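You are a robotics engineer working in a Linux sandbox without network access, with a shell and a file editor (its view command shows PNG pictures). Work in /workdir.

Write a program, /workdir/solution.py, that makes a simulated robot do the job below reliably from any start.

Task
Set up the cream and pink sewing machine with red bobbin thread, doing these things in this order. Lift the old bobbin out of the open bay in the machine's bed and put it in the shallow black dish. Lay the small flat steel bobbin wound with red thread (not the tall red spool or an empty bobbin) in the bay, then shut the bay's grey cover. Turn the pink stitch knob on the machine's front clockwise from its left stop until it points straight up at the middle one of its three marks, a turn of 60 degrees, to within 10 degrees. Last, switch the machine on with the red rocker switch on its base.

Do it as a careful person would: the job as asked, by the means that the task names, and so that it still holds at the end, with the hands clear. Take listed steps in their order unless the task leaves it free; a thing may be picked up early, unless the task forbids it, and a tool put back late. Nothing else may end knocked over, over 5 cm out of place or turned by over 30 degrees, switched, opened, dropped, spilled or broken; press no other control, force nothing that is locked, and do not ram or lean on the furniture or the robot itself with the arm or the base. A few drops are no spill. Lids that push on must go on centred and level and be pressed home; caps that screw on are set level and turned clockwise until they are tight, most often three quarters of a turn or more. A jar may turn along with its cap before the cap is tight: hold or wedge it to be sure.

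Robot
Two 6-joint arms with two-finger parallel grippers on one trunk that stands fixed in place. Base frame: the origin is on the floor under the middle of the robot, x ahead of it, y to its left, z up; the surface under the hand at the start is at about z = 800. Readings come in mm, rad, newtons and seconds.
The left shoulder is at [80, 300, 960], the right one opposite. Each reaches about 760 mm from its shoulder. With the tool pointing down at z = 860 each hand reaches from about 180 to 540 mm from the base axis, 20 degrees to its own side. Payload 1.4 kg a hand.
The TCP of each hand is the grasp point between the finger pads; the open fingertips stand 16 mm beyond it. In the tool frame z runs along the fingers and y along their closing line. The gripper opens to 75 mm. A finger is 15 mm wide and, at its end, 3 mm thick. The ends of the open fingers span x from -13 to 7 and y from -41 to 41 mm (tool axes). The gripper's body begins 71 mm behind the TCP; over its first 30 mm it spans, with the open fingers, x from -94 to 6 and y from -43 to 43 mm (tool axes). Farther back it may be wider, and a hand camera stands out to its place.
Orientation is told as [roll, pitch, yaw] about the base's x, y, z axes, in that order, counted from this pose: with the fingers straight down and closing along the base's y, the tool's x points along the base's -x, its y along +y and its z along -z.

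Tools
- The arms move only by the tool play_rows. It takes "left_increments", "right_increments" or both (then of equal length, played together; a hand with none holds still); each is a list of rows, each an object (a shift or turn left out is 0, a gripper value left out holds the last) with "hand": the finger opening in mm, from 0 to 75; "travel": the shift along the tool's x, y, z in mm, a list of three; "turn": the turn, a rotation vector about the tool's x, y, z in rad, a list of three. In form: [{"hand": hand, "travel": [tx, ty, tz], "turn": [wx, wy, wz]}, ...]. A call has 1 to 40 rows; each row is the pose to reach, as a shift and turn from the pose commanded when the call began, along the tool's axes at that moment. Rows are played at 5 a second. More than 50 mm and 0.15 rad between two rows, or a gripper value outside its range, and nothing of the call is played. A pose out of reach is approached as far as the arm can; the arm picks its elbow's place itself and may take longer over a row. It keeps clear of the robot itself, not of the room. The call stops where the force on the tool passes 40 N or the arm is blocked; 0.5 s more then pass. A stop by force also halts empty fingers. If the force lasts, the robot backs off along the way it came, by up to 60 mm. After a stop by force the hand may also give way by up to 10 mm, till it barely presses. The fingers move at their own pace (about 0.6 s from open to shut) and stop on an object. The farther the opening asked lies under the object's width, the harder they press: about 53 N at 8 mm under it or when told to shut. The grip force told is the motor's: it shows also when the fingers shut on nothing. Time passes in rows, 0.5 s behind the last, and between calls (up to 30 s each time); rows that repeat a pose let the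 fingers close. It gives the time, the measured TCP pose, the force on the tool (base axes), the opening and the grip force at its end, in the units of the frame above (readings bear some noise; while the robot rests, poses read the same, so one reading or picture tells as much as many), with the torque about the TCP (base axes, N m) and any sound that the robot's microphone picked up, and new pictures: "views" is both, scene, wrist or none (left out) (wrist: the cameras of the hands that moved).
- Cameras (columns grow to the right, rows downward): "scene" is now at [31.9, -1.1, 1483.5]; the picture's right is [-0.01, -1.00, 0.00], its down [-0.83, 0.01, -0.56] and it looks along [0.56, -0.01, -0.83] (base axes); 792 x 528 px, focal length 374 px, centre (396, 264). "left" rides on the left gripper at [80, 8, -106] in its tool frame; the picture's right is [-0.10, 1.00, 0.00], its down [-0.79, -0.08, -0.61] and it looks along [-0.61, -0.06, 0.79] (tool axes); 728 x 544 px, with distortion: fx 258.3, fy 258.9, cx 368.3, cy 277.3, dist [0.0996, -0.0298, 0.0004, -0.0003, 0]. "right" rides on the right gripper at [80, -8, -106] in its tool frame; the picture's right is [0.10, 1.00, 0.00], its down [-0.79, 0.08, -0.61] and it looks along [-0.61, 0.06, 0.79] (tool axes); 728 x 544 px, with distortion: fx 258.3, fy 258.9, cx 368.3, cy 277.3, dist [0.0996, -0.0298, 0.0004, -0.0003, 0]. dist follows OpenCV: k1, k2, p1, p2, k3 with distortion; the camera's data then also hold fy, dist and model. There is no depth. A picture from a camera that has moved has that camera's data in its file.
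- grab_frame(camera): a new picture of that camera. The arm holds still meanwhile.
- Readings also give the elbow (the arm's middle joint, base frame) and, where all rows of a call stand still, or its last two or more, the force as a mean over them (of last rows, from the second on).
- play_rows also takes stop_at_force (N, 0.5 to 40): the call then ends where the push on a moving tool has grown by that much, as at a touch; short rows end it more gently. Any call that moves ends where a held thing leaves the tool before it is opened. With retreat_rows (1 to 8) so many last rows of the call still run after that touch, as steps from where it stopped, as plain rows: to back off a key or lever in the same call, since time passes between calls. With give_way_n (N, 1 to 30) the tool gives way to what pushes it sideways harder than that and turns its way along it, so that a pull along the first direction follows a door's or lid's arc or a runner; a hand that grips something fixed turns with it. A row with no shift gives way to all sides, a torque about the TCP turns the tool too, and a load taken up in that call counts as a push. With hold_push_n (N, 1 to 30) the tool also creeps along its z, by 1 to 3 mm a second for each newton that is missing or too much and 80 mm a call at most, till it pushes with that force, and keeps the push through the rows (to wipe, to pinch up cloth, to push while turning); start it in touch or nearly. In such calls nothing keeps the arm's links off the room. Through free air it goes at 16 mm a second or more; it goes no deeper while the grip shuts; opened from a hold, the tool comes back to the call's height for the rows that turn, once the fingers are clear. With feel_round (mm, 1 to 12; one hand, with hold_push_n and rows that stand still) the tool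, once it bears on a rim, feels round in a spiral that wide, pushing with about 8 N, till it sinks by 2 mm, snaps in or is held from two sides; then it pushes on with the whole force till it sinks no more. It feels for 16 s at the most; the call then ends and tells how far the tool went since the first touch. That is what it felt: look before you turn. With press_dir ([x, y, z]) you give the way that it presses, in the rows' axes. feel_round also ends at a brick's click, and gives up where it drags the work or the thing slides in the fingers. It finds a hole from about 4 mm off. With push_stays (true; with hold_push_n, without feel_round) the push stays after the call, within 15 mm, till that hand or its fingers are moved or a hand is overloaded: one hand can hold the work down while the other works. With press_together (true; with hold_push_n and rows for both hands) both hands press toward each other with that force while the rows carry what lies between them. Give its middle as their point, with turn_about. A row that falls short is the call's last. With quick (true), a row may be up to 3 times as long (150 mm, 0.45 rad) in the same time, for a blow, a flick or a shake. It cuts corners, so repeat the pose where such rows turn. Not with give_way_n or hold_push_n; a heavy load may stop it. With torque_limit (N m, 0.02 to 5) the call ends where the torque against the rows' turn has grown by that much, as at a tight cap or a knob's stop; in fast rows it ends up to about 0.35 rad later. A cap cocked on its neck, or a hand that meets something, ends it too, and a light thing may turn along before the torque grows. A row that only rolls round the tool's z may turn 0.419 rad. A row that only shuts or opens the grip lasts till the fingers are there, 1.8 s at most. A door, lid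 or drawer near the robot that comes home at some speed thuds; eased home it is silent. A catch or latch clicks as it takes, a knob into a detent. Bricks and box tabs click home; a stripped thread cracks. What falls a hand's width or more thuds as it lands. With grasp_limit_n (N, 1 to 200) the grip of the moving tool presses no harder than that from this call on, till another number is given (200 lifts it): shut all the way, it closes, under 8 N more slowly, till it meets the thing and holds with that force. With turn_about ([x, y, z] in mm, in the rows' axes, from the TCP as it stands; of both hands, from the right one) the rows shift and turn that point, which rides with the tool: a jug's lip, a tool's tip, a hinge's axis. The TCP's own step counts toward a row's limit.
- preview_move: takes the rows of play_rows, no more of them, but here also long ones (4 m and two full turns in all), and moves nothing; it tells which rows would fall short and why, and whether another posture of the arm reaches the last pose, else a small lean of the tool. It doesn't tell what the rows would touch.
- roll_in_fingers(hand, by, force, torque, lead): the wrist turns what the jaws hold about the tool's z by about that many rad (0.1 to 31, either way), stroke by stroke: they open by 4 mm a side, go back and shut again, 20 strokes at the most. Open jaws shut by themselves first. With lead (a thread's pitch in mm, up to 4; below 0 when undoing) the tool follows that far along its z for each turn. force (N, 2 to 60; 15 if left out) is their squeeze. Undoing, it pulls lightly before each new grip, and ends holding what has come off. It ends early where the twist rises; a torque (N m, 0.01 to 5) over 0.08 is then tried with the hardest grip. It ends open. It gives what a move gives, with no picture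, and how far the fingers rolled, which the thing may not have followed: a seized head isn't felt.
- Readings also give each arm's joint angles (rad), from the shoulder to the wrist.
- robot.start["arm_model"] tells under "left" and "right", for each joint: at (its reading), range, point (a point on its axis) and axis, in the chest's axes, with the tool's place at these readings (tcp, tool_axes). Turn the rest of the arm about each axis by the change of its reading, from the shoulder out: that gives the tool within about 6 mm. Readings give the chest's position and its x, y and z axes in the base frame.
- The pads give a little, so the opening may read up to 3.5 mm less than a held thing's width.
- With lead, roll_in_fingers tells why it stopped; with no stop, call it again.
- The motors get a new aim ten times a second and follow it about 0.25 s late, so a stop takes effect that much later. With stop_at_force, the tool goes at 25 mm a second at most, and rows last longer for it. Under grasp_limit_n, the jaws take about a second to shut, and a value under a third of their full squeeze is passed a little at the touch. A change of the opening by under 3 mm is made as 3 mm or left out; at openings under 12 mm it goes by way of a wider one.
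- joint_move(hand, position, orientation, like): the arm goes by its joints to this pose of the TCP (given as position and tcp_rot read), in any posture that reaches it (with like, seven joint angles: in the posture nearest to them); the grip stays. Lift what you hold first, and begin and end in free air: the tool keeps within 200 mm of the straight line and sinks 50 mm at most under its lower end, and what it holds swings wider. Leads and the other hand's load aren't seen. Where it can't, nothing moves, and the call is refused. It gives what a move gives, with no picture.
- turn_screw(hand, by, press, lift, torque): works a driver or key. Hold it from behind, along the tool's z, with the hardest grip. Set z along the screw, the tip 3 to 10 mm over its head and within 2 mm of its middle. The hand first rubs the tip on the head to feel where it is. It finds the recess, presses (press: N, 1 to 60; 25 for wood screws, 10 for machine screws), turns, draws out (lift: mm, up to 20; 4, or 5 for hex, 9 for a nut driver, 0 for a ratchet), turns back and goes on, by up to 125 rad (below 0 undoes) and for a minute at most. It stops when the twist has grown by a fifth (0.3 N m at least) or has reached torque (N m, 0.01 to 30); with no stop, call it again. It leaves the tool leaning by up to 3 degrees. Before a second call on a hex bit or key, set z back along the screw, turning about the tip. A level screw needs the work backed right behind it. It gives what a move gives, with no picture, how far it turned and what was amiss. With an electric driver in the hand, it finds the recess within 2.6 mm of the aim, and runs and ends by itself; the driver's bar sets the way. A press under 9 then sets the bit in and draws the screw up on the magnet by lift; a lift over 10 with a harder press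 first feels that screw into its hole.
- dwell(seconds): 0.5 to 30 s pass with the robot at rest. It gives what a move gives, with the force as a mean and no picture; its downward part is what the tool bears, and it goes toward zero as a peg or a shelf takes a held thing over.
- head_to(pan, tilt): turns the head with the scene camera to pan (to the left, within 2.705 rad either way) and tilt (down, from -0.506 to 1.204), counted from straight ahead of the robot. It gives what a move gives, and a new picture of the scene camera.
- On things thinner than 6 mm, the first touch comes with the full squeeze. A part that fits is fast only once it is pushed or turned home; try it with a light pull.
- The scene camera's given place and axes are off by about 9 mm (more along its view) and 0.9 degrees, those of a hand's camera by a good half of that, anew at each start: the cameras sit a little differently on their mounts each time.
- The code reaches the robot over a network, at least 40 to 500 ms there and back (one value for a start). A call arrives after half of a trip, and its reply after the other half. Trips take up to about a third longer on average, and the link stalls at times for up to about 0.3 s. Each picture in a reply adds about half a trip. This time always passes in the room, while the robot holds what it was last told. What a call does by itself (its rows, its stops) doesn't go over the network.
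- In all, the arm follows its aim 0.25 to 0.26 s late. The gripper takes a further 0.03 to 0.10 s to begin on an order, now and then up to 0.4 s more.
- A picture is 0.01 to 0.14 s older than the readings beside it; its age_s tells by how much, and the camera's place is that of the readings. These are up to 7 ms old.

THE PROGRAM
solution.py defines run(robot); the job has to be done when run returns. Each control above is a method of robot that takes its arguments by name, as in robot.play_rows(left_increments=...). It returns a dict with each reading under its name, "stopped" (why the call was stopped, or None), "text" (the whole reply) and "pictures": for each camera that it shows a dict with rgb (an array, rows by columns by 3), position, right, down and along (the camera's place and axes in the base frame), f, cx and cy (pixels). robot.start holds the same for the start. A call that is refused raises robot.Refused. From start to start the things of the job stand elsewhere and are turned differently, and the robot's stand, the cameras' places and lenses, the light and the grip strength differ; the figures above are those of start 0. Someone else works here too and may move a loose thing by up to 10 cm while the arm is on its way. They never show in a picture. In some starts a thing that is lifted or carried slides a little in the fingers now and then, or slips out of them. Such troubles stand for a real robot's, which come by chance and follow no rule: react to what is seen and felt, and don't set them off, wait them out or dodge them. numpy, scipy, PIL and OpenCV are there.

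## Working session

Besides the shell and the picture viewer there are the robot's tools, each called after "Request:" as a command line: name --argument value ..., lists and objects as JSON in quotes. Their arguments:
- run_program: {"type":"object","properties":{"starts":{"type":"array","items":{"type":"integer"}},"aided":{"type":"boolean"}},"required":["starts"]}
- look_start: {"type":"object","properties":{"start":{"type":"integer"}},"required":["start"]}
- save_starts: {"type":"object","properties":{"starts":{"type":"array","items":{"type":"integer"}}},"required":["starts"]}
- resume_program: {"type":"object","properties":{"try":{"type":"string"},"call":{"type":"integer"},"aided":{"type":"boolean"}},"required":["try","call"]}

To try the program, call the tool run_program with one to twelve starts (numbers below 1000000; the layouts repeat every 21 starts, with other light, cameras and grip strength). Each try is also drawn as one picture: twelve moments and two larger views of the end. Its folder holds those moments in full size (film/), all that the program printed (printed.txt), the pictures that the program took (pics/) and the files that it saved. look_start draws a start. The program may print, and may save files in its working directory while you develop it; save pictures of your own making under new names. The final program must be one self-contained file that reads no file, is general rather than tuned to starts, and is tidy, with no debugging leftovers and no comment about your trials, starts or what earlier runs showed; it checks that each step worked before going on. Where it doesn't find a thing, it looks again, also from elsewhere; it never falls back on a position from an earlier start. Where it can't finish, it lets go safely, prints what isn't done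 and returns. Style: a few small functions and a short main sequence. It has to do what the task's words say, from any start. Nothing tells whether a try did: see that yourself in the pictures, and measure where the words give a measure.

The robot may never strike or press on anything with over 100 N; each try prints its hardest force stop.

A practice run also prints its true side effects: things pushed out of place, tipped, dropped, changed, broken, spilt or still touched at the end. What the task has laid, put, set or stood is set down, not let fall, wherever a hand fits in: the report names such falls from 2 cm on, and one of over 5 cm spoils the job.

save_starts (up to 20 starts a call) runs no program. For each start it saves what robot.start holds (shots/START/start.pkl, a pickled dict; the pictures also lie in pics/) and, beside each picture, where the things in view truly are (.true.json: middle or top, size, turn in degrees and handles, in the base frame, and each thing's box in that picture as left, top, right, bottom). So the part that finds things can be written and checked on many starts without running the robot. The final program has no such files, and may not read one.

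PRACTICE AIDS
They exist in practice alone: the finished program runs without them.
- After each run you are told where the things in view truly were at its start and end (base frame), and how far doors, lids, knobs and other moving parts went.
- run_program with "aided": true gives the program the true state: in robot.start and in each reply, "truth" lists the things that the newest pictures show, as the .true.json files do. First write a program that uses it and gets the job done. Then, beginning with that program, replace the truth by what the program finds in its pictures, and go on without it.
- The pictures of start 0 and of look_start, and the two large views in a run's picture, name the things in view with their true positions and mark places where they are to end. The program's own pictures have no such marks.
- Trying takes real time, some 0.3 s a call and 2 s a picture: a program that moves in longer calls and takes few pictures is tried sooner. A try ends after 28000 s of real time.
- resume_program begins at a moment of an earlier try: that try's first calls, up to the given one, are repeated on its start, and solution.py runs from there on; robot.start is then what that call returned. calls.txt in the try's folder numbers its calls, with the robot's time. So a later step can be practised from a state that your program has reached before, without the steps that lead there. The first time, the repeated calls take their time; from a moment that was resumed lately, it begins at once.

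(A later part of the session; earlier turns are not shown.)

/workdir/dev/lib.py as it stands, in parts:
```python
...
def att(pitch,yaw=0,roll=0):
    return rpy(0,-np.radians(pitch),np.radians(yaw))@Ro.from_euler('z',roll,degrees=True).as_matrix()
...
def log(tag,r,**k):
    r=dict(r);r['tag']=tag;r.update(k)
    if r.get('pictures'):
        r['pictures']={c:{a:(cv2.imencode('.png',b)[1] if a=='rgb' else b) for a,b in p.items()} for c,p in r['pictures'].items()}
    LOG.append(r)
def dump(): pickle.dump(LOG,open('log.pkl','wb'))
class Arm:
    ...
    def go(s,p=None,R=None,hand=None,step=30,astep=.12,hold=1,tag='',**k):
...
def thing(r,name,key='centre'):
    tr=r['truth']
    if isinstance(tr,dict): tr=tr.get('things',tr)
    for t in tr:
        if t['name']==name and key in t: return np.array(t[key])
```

```bash
cd /workdir; ls runs/003_start3 runs/003_start3/pics; cat runs/003_start3/calls.txt | cut -c1-200; head -c 2500 runs/003_start3/printed.txt | tail -c 1900; cat > dev/mont.py <<'E'
import sys
from PIL import Image,ImageDraw
# mont.py out cols scale files...  (wrist pictures are turned upright)
out,cols,sc=sys.argv[1],int(sys.argv[2]),float(sys.argv[3]);fs=sys.argv[4:]
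W,H=int(728*sc),int(544*sc)
im=Image.new('RGB',(W*cols,H*((len(fs)+cols-1)//cols)))
for i,f in enumerate(fs):
    a=Image.open(f).convert('RGB')
    if 'left' in f or 'right' in f: a=a.rotate(180)
    a=a.resize((W,H),Image.LANCZOS);ImageDraw.Draw(a).text((4,4),f[-40:],fill=(255,255,0))
    im.paste(a,(W*(i%cols),H*(i//cols)))
im.save(out)
E
```

```text
runs/003_start3:
calls.txt
film
film.png
log.pkl
pics
printed.txt
solution.py

runs/003_start3/pics:
000_left.json
000_left.png
000_right.json
000_right.png
000_scene.json
000_scene.png
001_left.json
001_left.png
002_left.json
002_left.png
002_scene.json
002_scene.png
003_left.json
003_left.png
004_left.json
004_left.png
004_scene.json
004_scene.png
005_right.json
005_right.png
006_right.json
006_right.png
010_right.json
010_right.png
012_right.json
012_right.png
012_scene.json
012_scene.png
013_right.json
013_right.png
014_right.json
014_right.png
014_scene.json
014_scene.png
1 2.4 s play_rows
2 5.3 s play_rows
3 7.4 s play_rows
4 9.0 s play_rows
5 13.1 s play_rows
6 15.0 s play_rows
7 16.9 s play_rows
8 19.6 s play_rows
9 22.9 s play_rows
10 24.9 s play_rows
11 27.6 s play_rows
12 29.5 s play_rows
.0, 0.0], 'pivo
a left t 2.4 cmd [380. 250. 950.] err [1.5 1.1 0.1] rot [ 0.16  0.6  -0.07] F [3.6 0.2 1.5] T [0.03, 0.09, -0.03] gap 75.0 0.0 None
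t: 2.4
left_position: [381.5, 251.1, 950.1]
left_tcp_rot: [0.004, -0.775, -0.004]
left_wrist_force: [3.6, 0.2, 1.5]
left_torque: [0.03, 0.09, -0.03]
left_finger_gap: 75.0
left_grip_force: 0.0
left_joint angles: [0.204, -0.286, 0.0, 2.339, 0.326, 1.712, 0.143]
left_elbow: [5.9, 310.9, 1212.8]
right_position: [398.6, -299.8, 884.4]
right_tcp_rot: [-0.007, -0.005, 0.011]
right_wrist_force: [0.7, 0.8, -0.4]
right_torque: [-0.01, -0.02, -0.02]
right_finger_gap: 75.0
right_grip_force: 0.1
right_joint angles: [0.005, 0.468, 0.0, 1.627, 1.04, 1.578, -0.005]
right_elbow: [199.0, -299.1, 1195.9]
left joints allow a turn about the tool's z of: [2.269, -1.92]
chest position: [-0.0, 0.2, 959.9]
chest axes: [[1.0, 0.0, 0.0], [0.0, 1.0, 0.0], [0.0, 0.0, 1.0]]
head pan, tilt: [-0.045, 0.988]
['stopped', 'text', 't', 'left_position', 'left_tcp_rot', 'left_wrist_force', 'left_torque', 'left_finger_gap', 'left_grip_force', 'left_joint angles', 'left_elbow', 'right_position', 'right_tcp_rot', 'right_wrist_force', 'right_torque', 'right_finger_gap', 'right_grip_force', 'right_joint angles', 'right_elbow', "left joints allow a turn about the tool's z of", 'chest position', 'chest axes', 'head pan, tilt', 'truth', 'pictures']
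[{'name': 'fitted bobbin', 'centre': [540.0, 40.0, 849.0], 'size': [21.0, 21.0, 12.0], 'yaw': 90.0, 'tilt': 0, 'foot_top_z': [843.0, 854.0]}, {'name': 'coin dish', 'top': [340.0, -130.0, 804.0], 'size': [118.0, 88.0], 'yaw': 90.0}, {'name': 'red bobbin', 'centre': [475.0, 88.0, 806.0], 'size': [21.0, 21.0, 12.0], 'yaw': -13.0, 'tilt': 0, 'foot_top_z': [800.0, 811.0]}, {'name': 'bobbin bay', 'top': [540.0, 40.0, 843.0], 'size': [52.0, 42.0], 'yaw': -90.0}, {'name': 'bobbin cover', 'centre': [569.0, 40.0, 896.0], 'handles': [
```

```bash
cd /workdir; P=runs/003_start3/pics; python3 dev/mont.py dev/a.png 2 1.1 $P/001_left.png $P/002_left.png $P/003_left.png $P/004_left.png; python3 dev/mont.py dev/b.png 2 1.1 $P/005_right.png $P/006_right.png $P/010_right.png $P/012_right.png $P/013_right.png $P/014_right.png
```

```text
(no output)
```

View /workdir/dev/a.png

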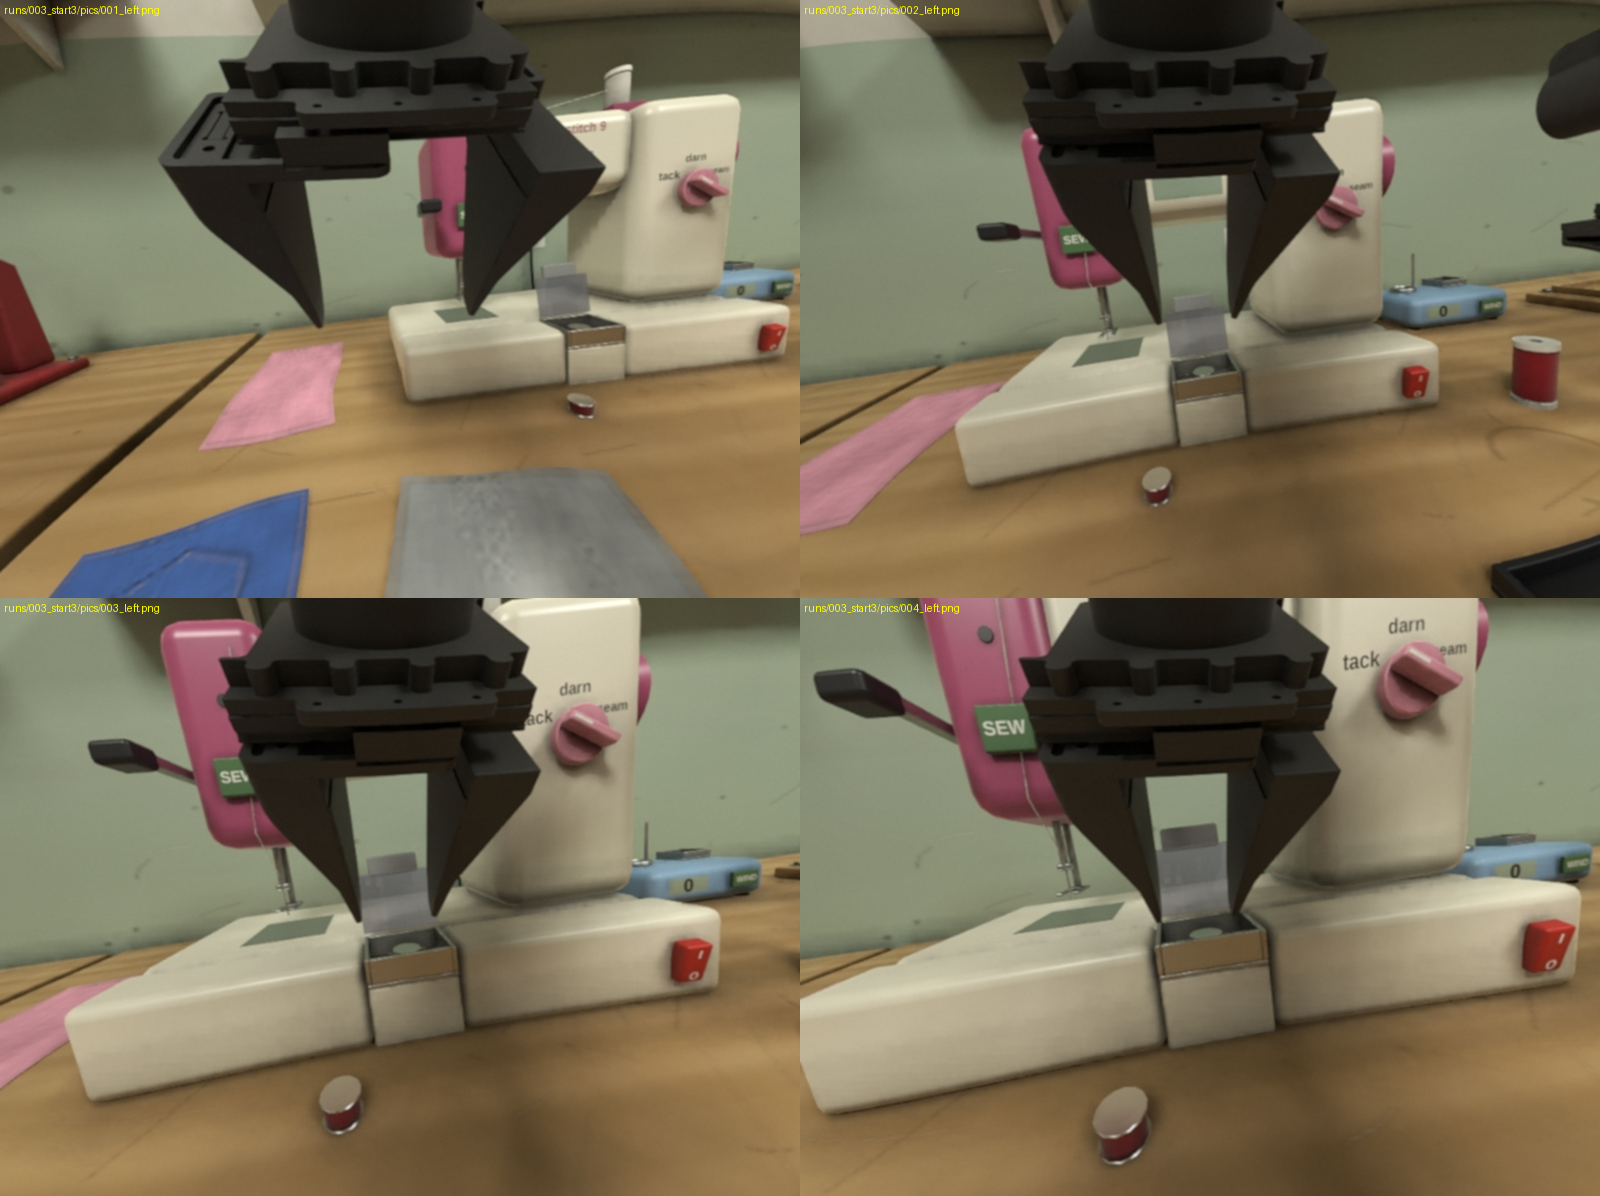

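View /workdir/dev/b.png

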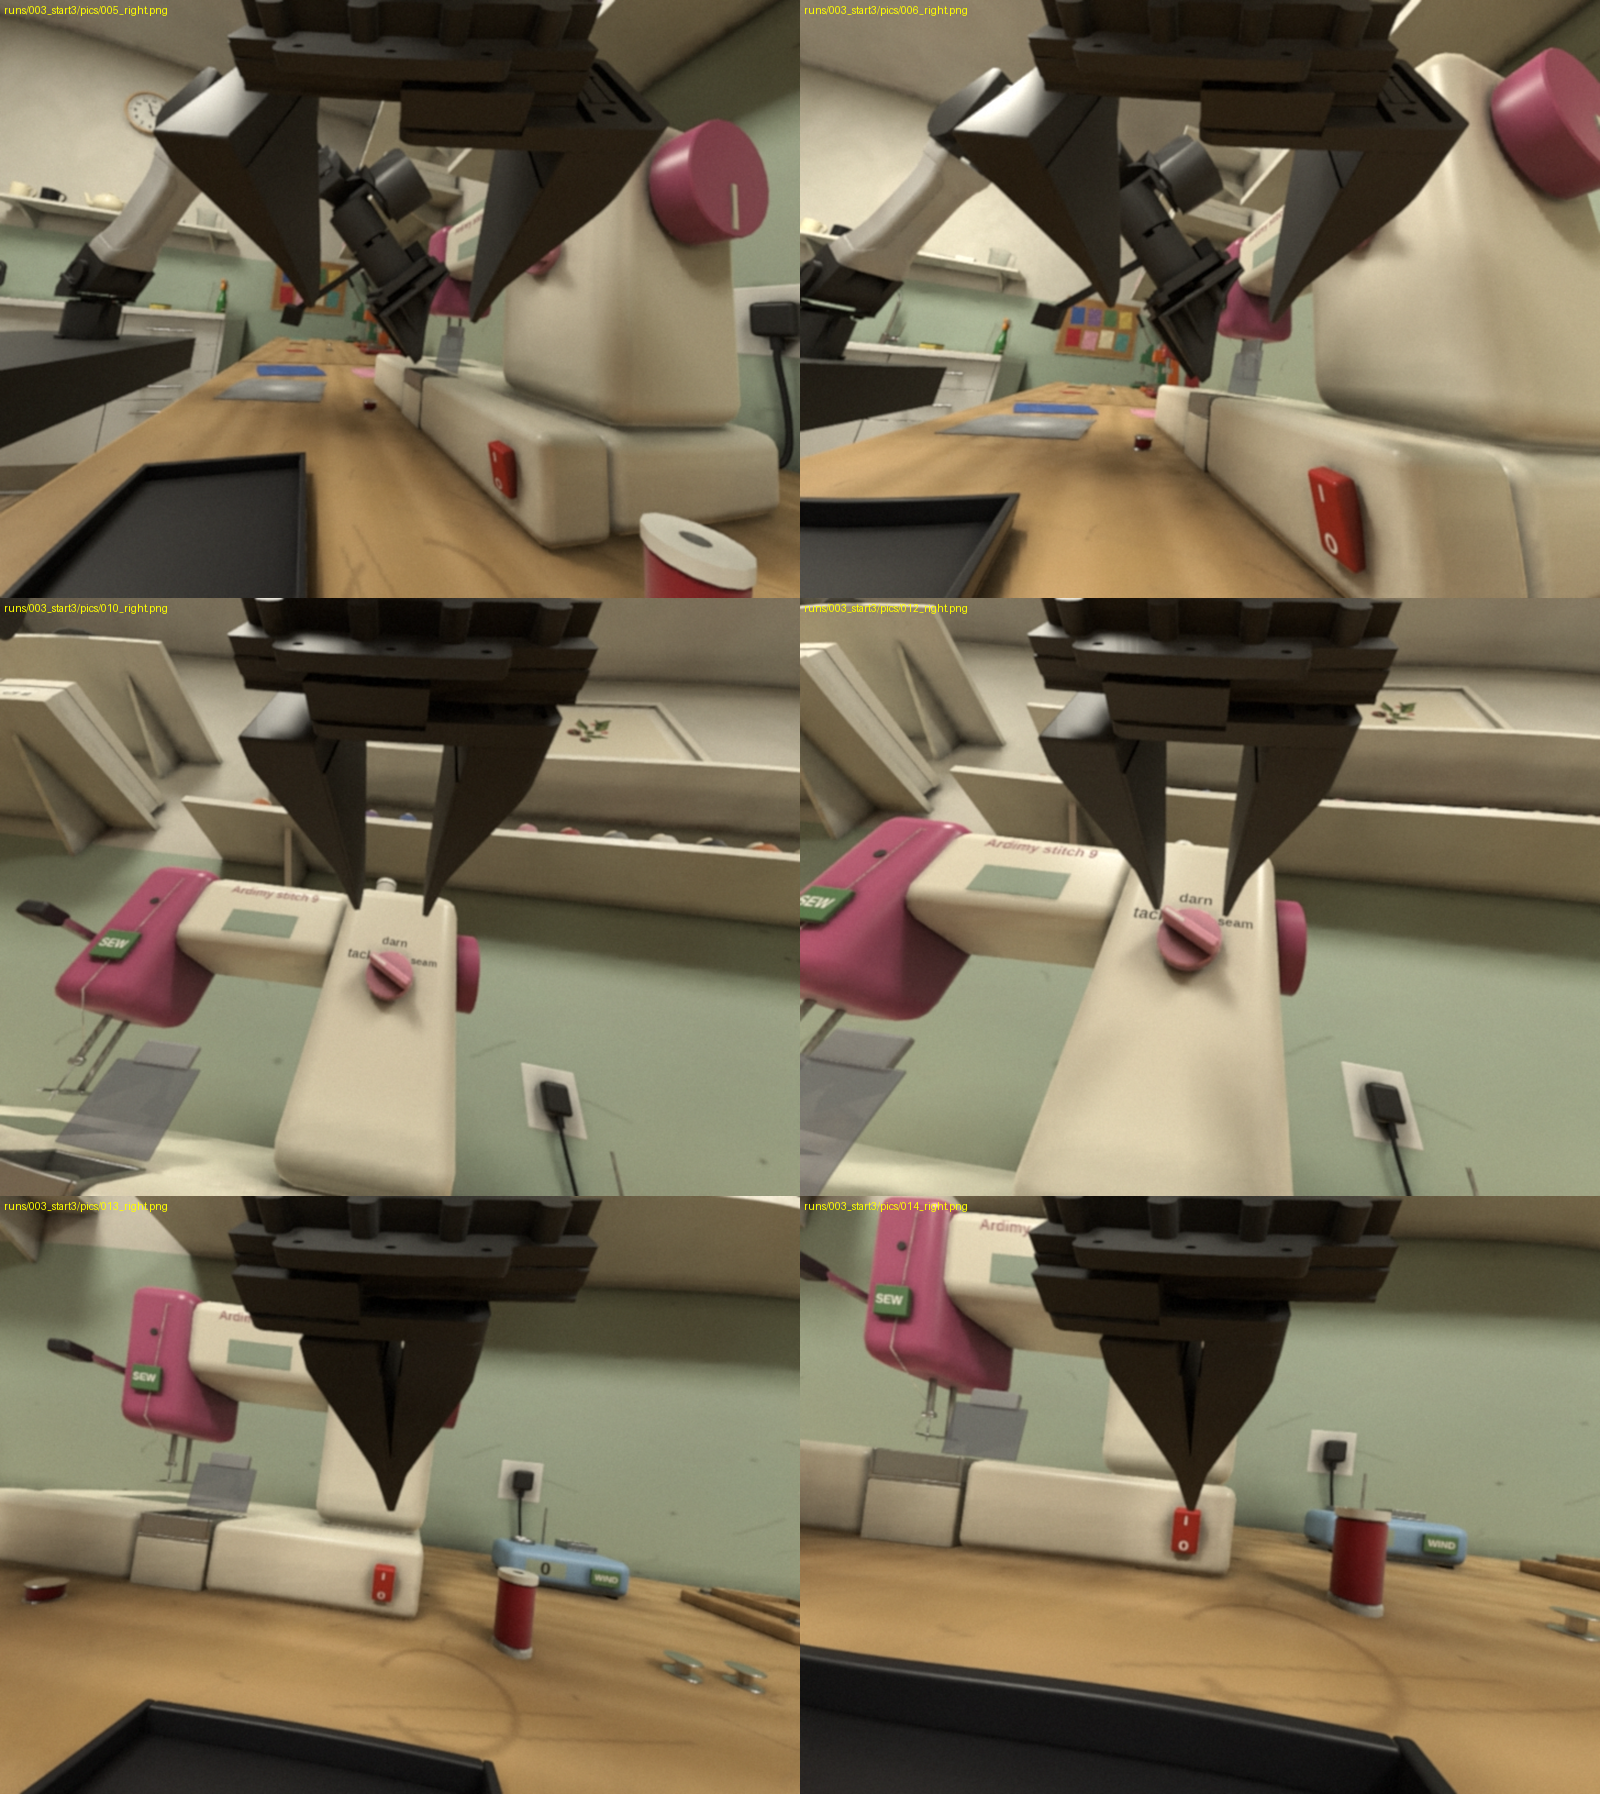

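```bash
cd /workdir; cat > dev/crop.py <<'E'
import sys
from PIL import Image,ImageDraw
import numpy as np
# crop.py out  file x0 y0 x1 y1 scale [file ...]   coordinates in the upright picture; with tick marks
out=sys.argv[1];a=sys.argv[2:];ims=[]
while a:
    f=a[0];x0,y0,x1,y1,sc=map(int,a[1:6]);a=a[6:]
    im=Image.open(f).convert('RGB')
    if 'left' in f or 'right' in f: im=im.rotate(180)
    im=im.crop((x0,y0,x1,y1)).resize(((x1-x0)*sc,(y1-y0)*sc),Image.BICUBIC)
    im=Image.fromarray((255*(np.array(im)/255.)**0.8).astype(np.uint8))
    d=ImageDraw.Draw(im);st=10 if sc>=5 else 20
    for x in range(-(-x0//st)*st,x1,st):
        X=(x-x0+.5)*sc;d.line([X,0,X,6],fill=(0,255,255));d.text((X+2,6),str(x),fill=(0,255,255))
        for y in range(-(-y0//st)*st,y1,st): d.point([X,(y-y0+.5)*sc],fill=(0,255,255))
    for y in range(-(-y0//st)*st,y1,st):
        Y=(y-y0+.5)*sc;d.line([0,Y,6,Y],fill=(0,255,255));d.text((8,Y-5),str(y),fill=(0,255,255))
    ims.append(im)
W=1600;x=y=h=0;pos=[]
for im in ims:
    if x+im.width>W and x:x=0;y+=h;h=0
    pos.append((x,y));x+=im.width+4;h=max(h,im.height+4)
o=Image.new('RGB',(max(p[0]+i.width for p,i in zip(pos,ims)),y+h))
for p,im in zip(pos,ims):o.paste(im,p)
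o.save(out)
E
P=runs/003_start3/pics; python3 dev/crop.py dev/a.png $P/004_left.png 300 190 450 420 5 $P/006_right.png 260 170 420 370 5
python3 -c "
import pickle
L=pickle.load(open('runs/003_start3/log.pkl','rb'))
seen=set()
for r in L:
    for t in r.get('truth',[]):
        if t['name'] not in seen and 'sewing machine' in t['name']: seen.add(t['name']);print(t)
"
```

```text
{'name': 'sewing machine power switch', 'centre': [512.0, -140.0, 829.0], 'handles': [[507.0, -140.0, 828.0]], 'moves': 'turns', 'axis': [0.0, 1.0, 0.0], 'pivot': [515.0, -140.0, 830.0], 'now': -12.0, 'shut_open': [-12.0, 12.0]}
{'name': 'sewing machine sew key', 'centre': [577.0, 142.0, 990.0], 'handles': [[575.0, 142.0, 990.0]], 'moves': 'slides', 'axis': [1.0, 0.0, 0.0], 'now': -0.0, 'shut_open': [0.0, 3.0]}
{'name': 'sewing machine', 'centre': [625.0, 35.0, 952.0], 'size': [410.0, 220.0, 305.0], 'yaw': -90.0, 'tilt': 0, 'foot_top_z': [800.0, 1105.0]}
{'name': 'sewing machine needle bar', 'centre': [617.0, 140.0, 914.0], 'moves': 'slides', 'axis': [0.0, 0.0, -1.0], 'now': -0.0, 'shut_open': [0.0, 12.0]}
{'name': 'sewing machine handwheel', 'centre': [635.0, -183.0, 1030.0], 'moves': 'turns', 'axis': [0.0, -1.0, 0.0], 'pivot': [635.0, -172.0, 1030.0], 'now': -0.0, 'shut_open': [0.0, 360.0]}
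```

View /workdir/dev/a.png

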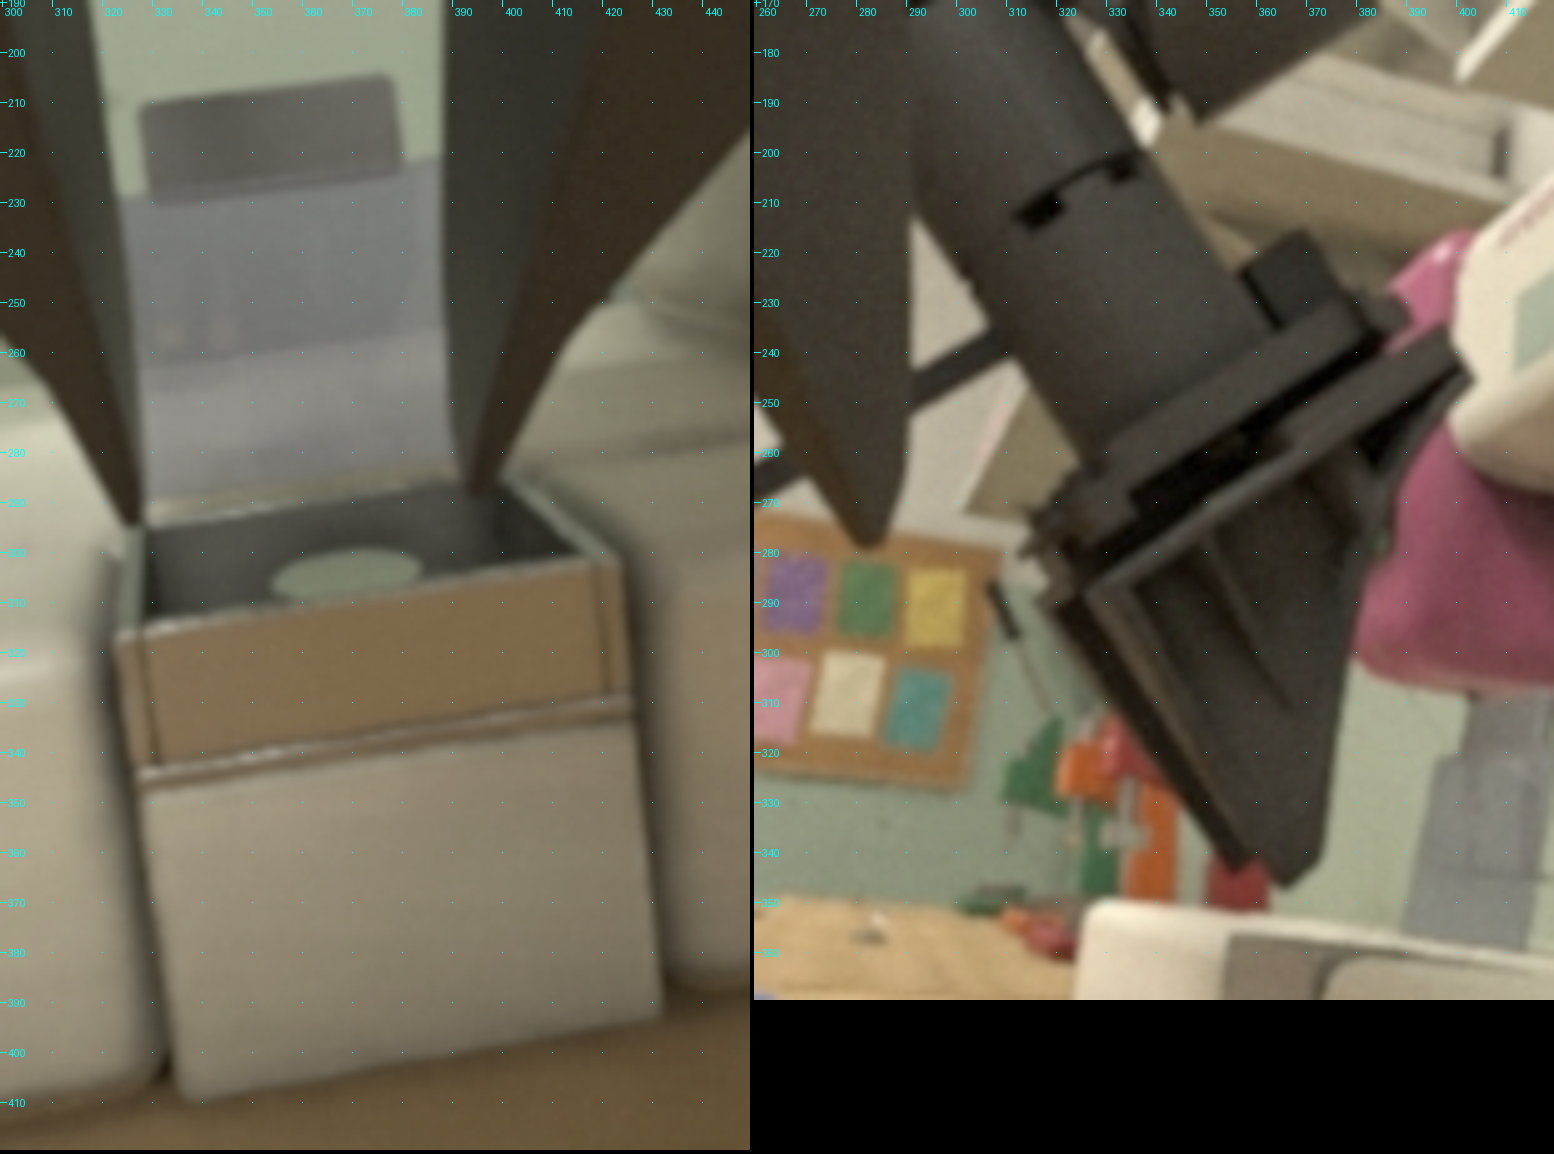

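```bash
cd /workdir; cat > dev/e2.py <<'E'
def run(robot):
    st=robot.start; log('start',st)
    bay=thing(st,'bobbin bay','top')
    L,Rr=Arm(robot,'left'),Arm(robot,'right')
    log('head',robot.head_to(pan=0.05,tilt=0.9))
    L.go([350,260,960],att(42),views='wrist',tag='a')
    L.go(bay+[-200,0,130],att(35),views='wrist',tag='b')
    L.go(bay+[-110,0,110],att(42),views='wrist',tag='c',hand=0)
    L.go(bay+[-70,0,90],att(42),views='wrist',tag='d',hand=75)
    L.go(bay+[-50,-50,70],att(42),views='wrist',tag='e',hand=36)
    L.go(bay+[-50,50,70],att(42),views='wrist',tag='f')
    L.go(bay+[-30,0,55],att(42),views='wrist',tag='g')
    L.go(bay+[-110,0,60],att(42),tag='h')
    L.go(bay+[-110,20,5],att(42),views='wrist',tag='h')
    L.go([380,60,880],att(45),views='wrist',tag='i',hand=0)
    Rr.go([380,-120,930],att(45,90),views='wrist',tag='side',hand=0)
    Rr.go([340,-70,920],att(45,90),views='wrist',tag='side')
    Rr.go([360,-220,950],att(45,0),tag='side',views='wrist',hand=75)
    L.go([350,280,950],att(42),tag='away')
    k=bay+[23,-150,147]
    Rr.go(k+[-110,0,-20],att(55),views='wrist',tag='k0',hand=30)
    Rr.go(k+[-110,0,0],att(90),views='wrist',tag='k1',hand=30)
    Rr.go(k+[-60,0,0],att(90,0,-30),views='wrist',tag='k2')
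    Rr.go(k+[-60,0,0],att(90,0,30),views='wrist',tag='k3')
    s=bay+[-33,-180,-14]
    Rr.go(s+[-100,0,90],att(50),views='wrist',tag='s1',hand=0)
    Rr.go(s+[-45,0,35],att(50),views='wrist',tag='s2')
    dump()
E
cat dev/lib.py dev/e2.py > solution.py
```

```text
(no output)
```

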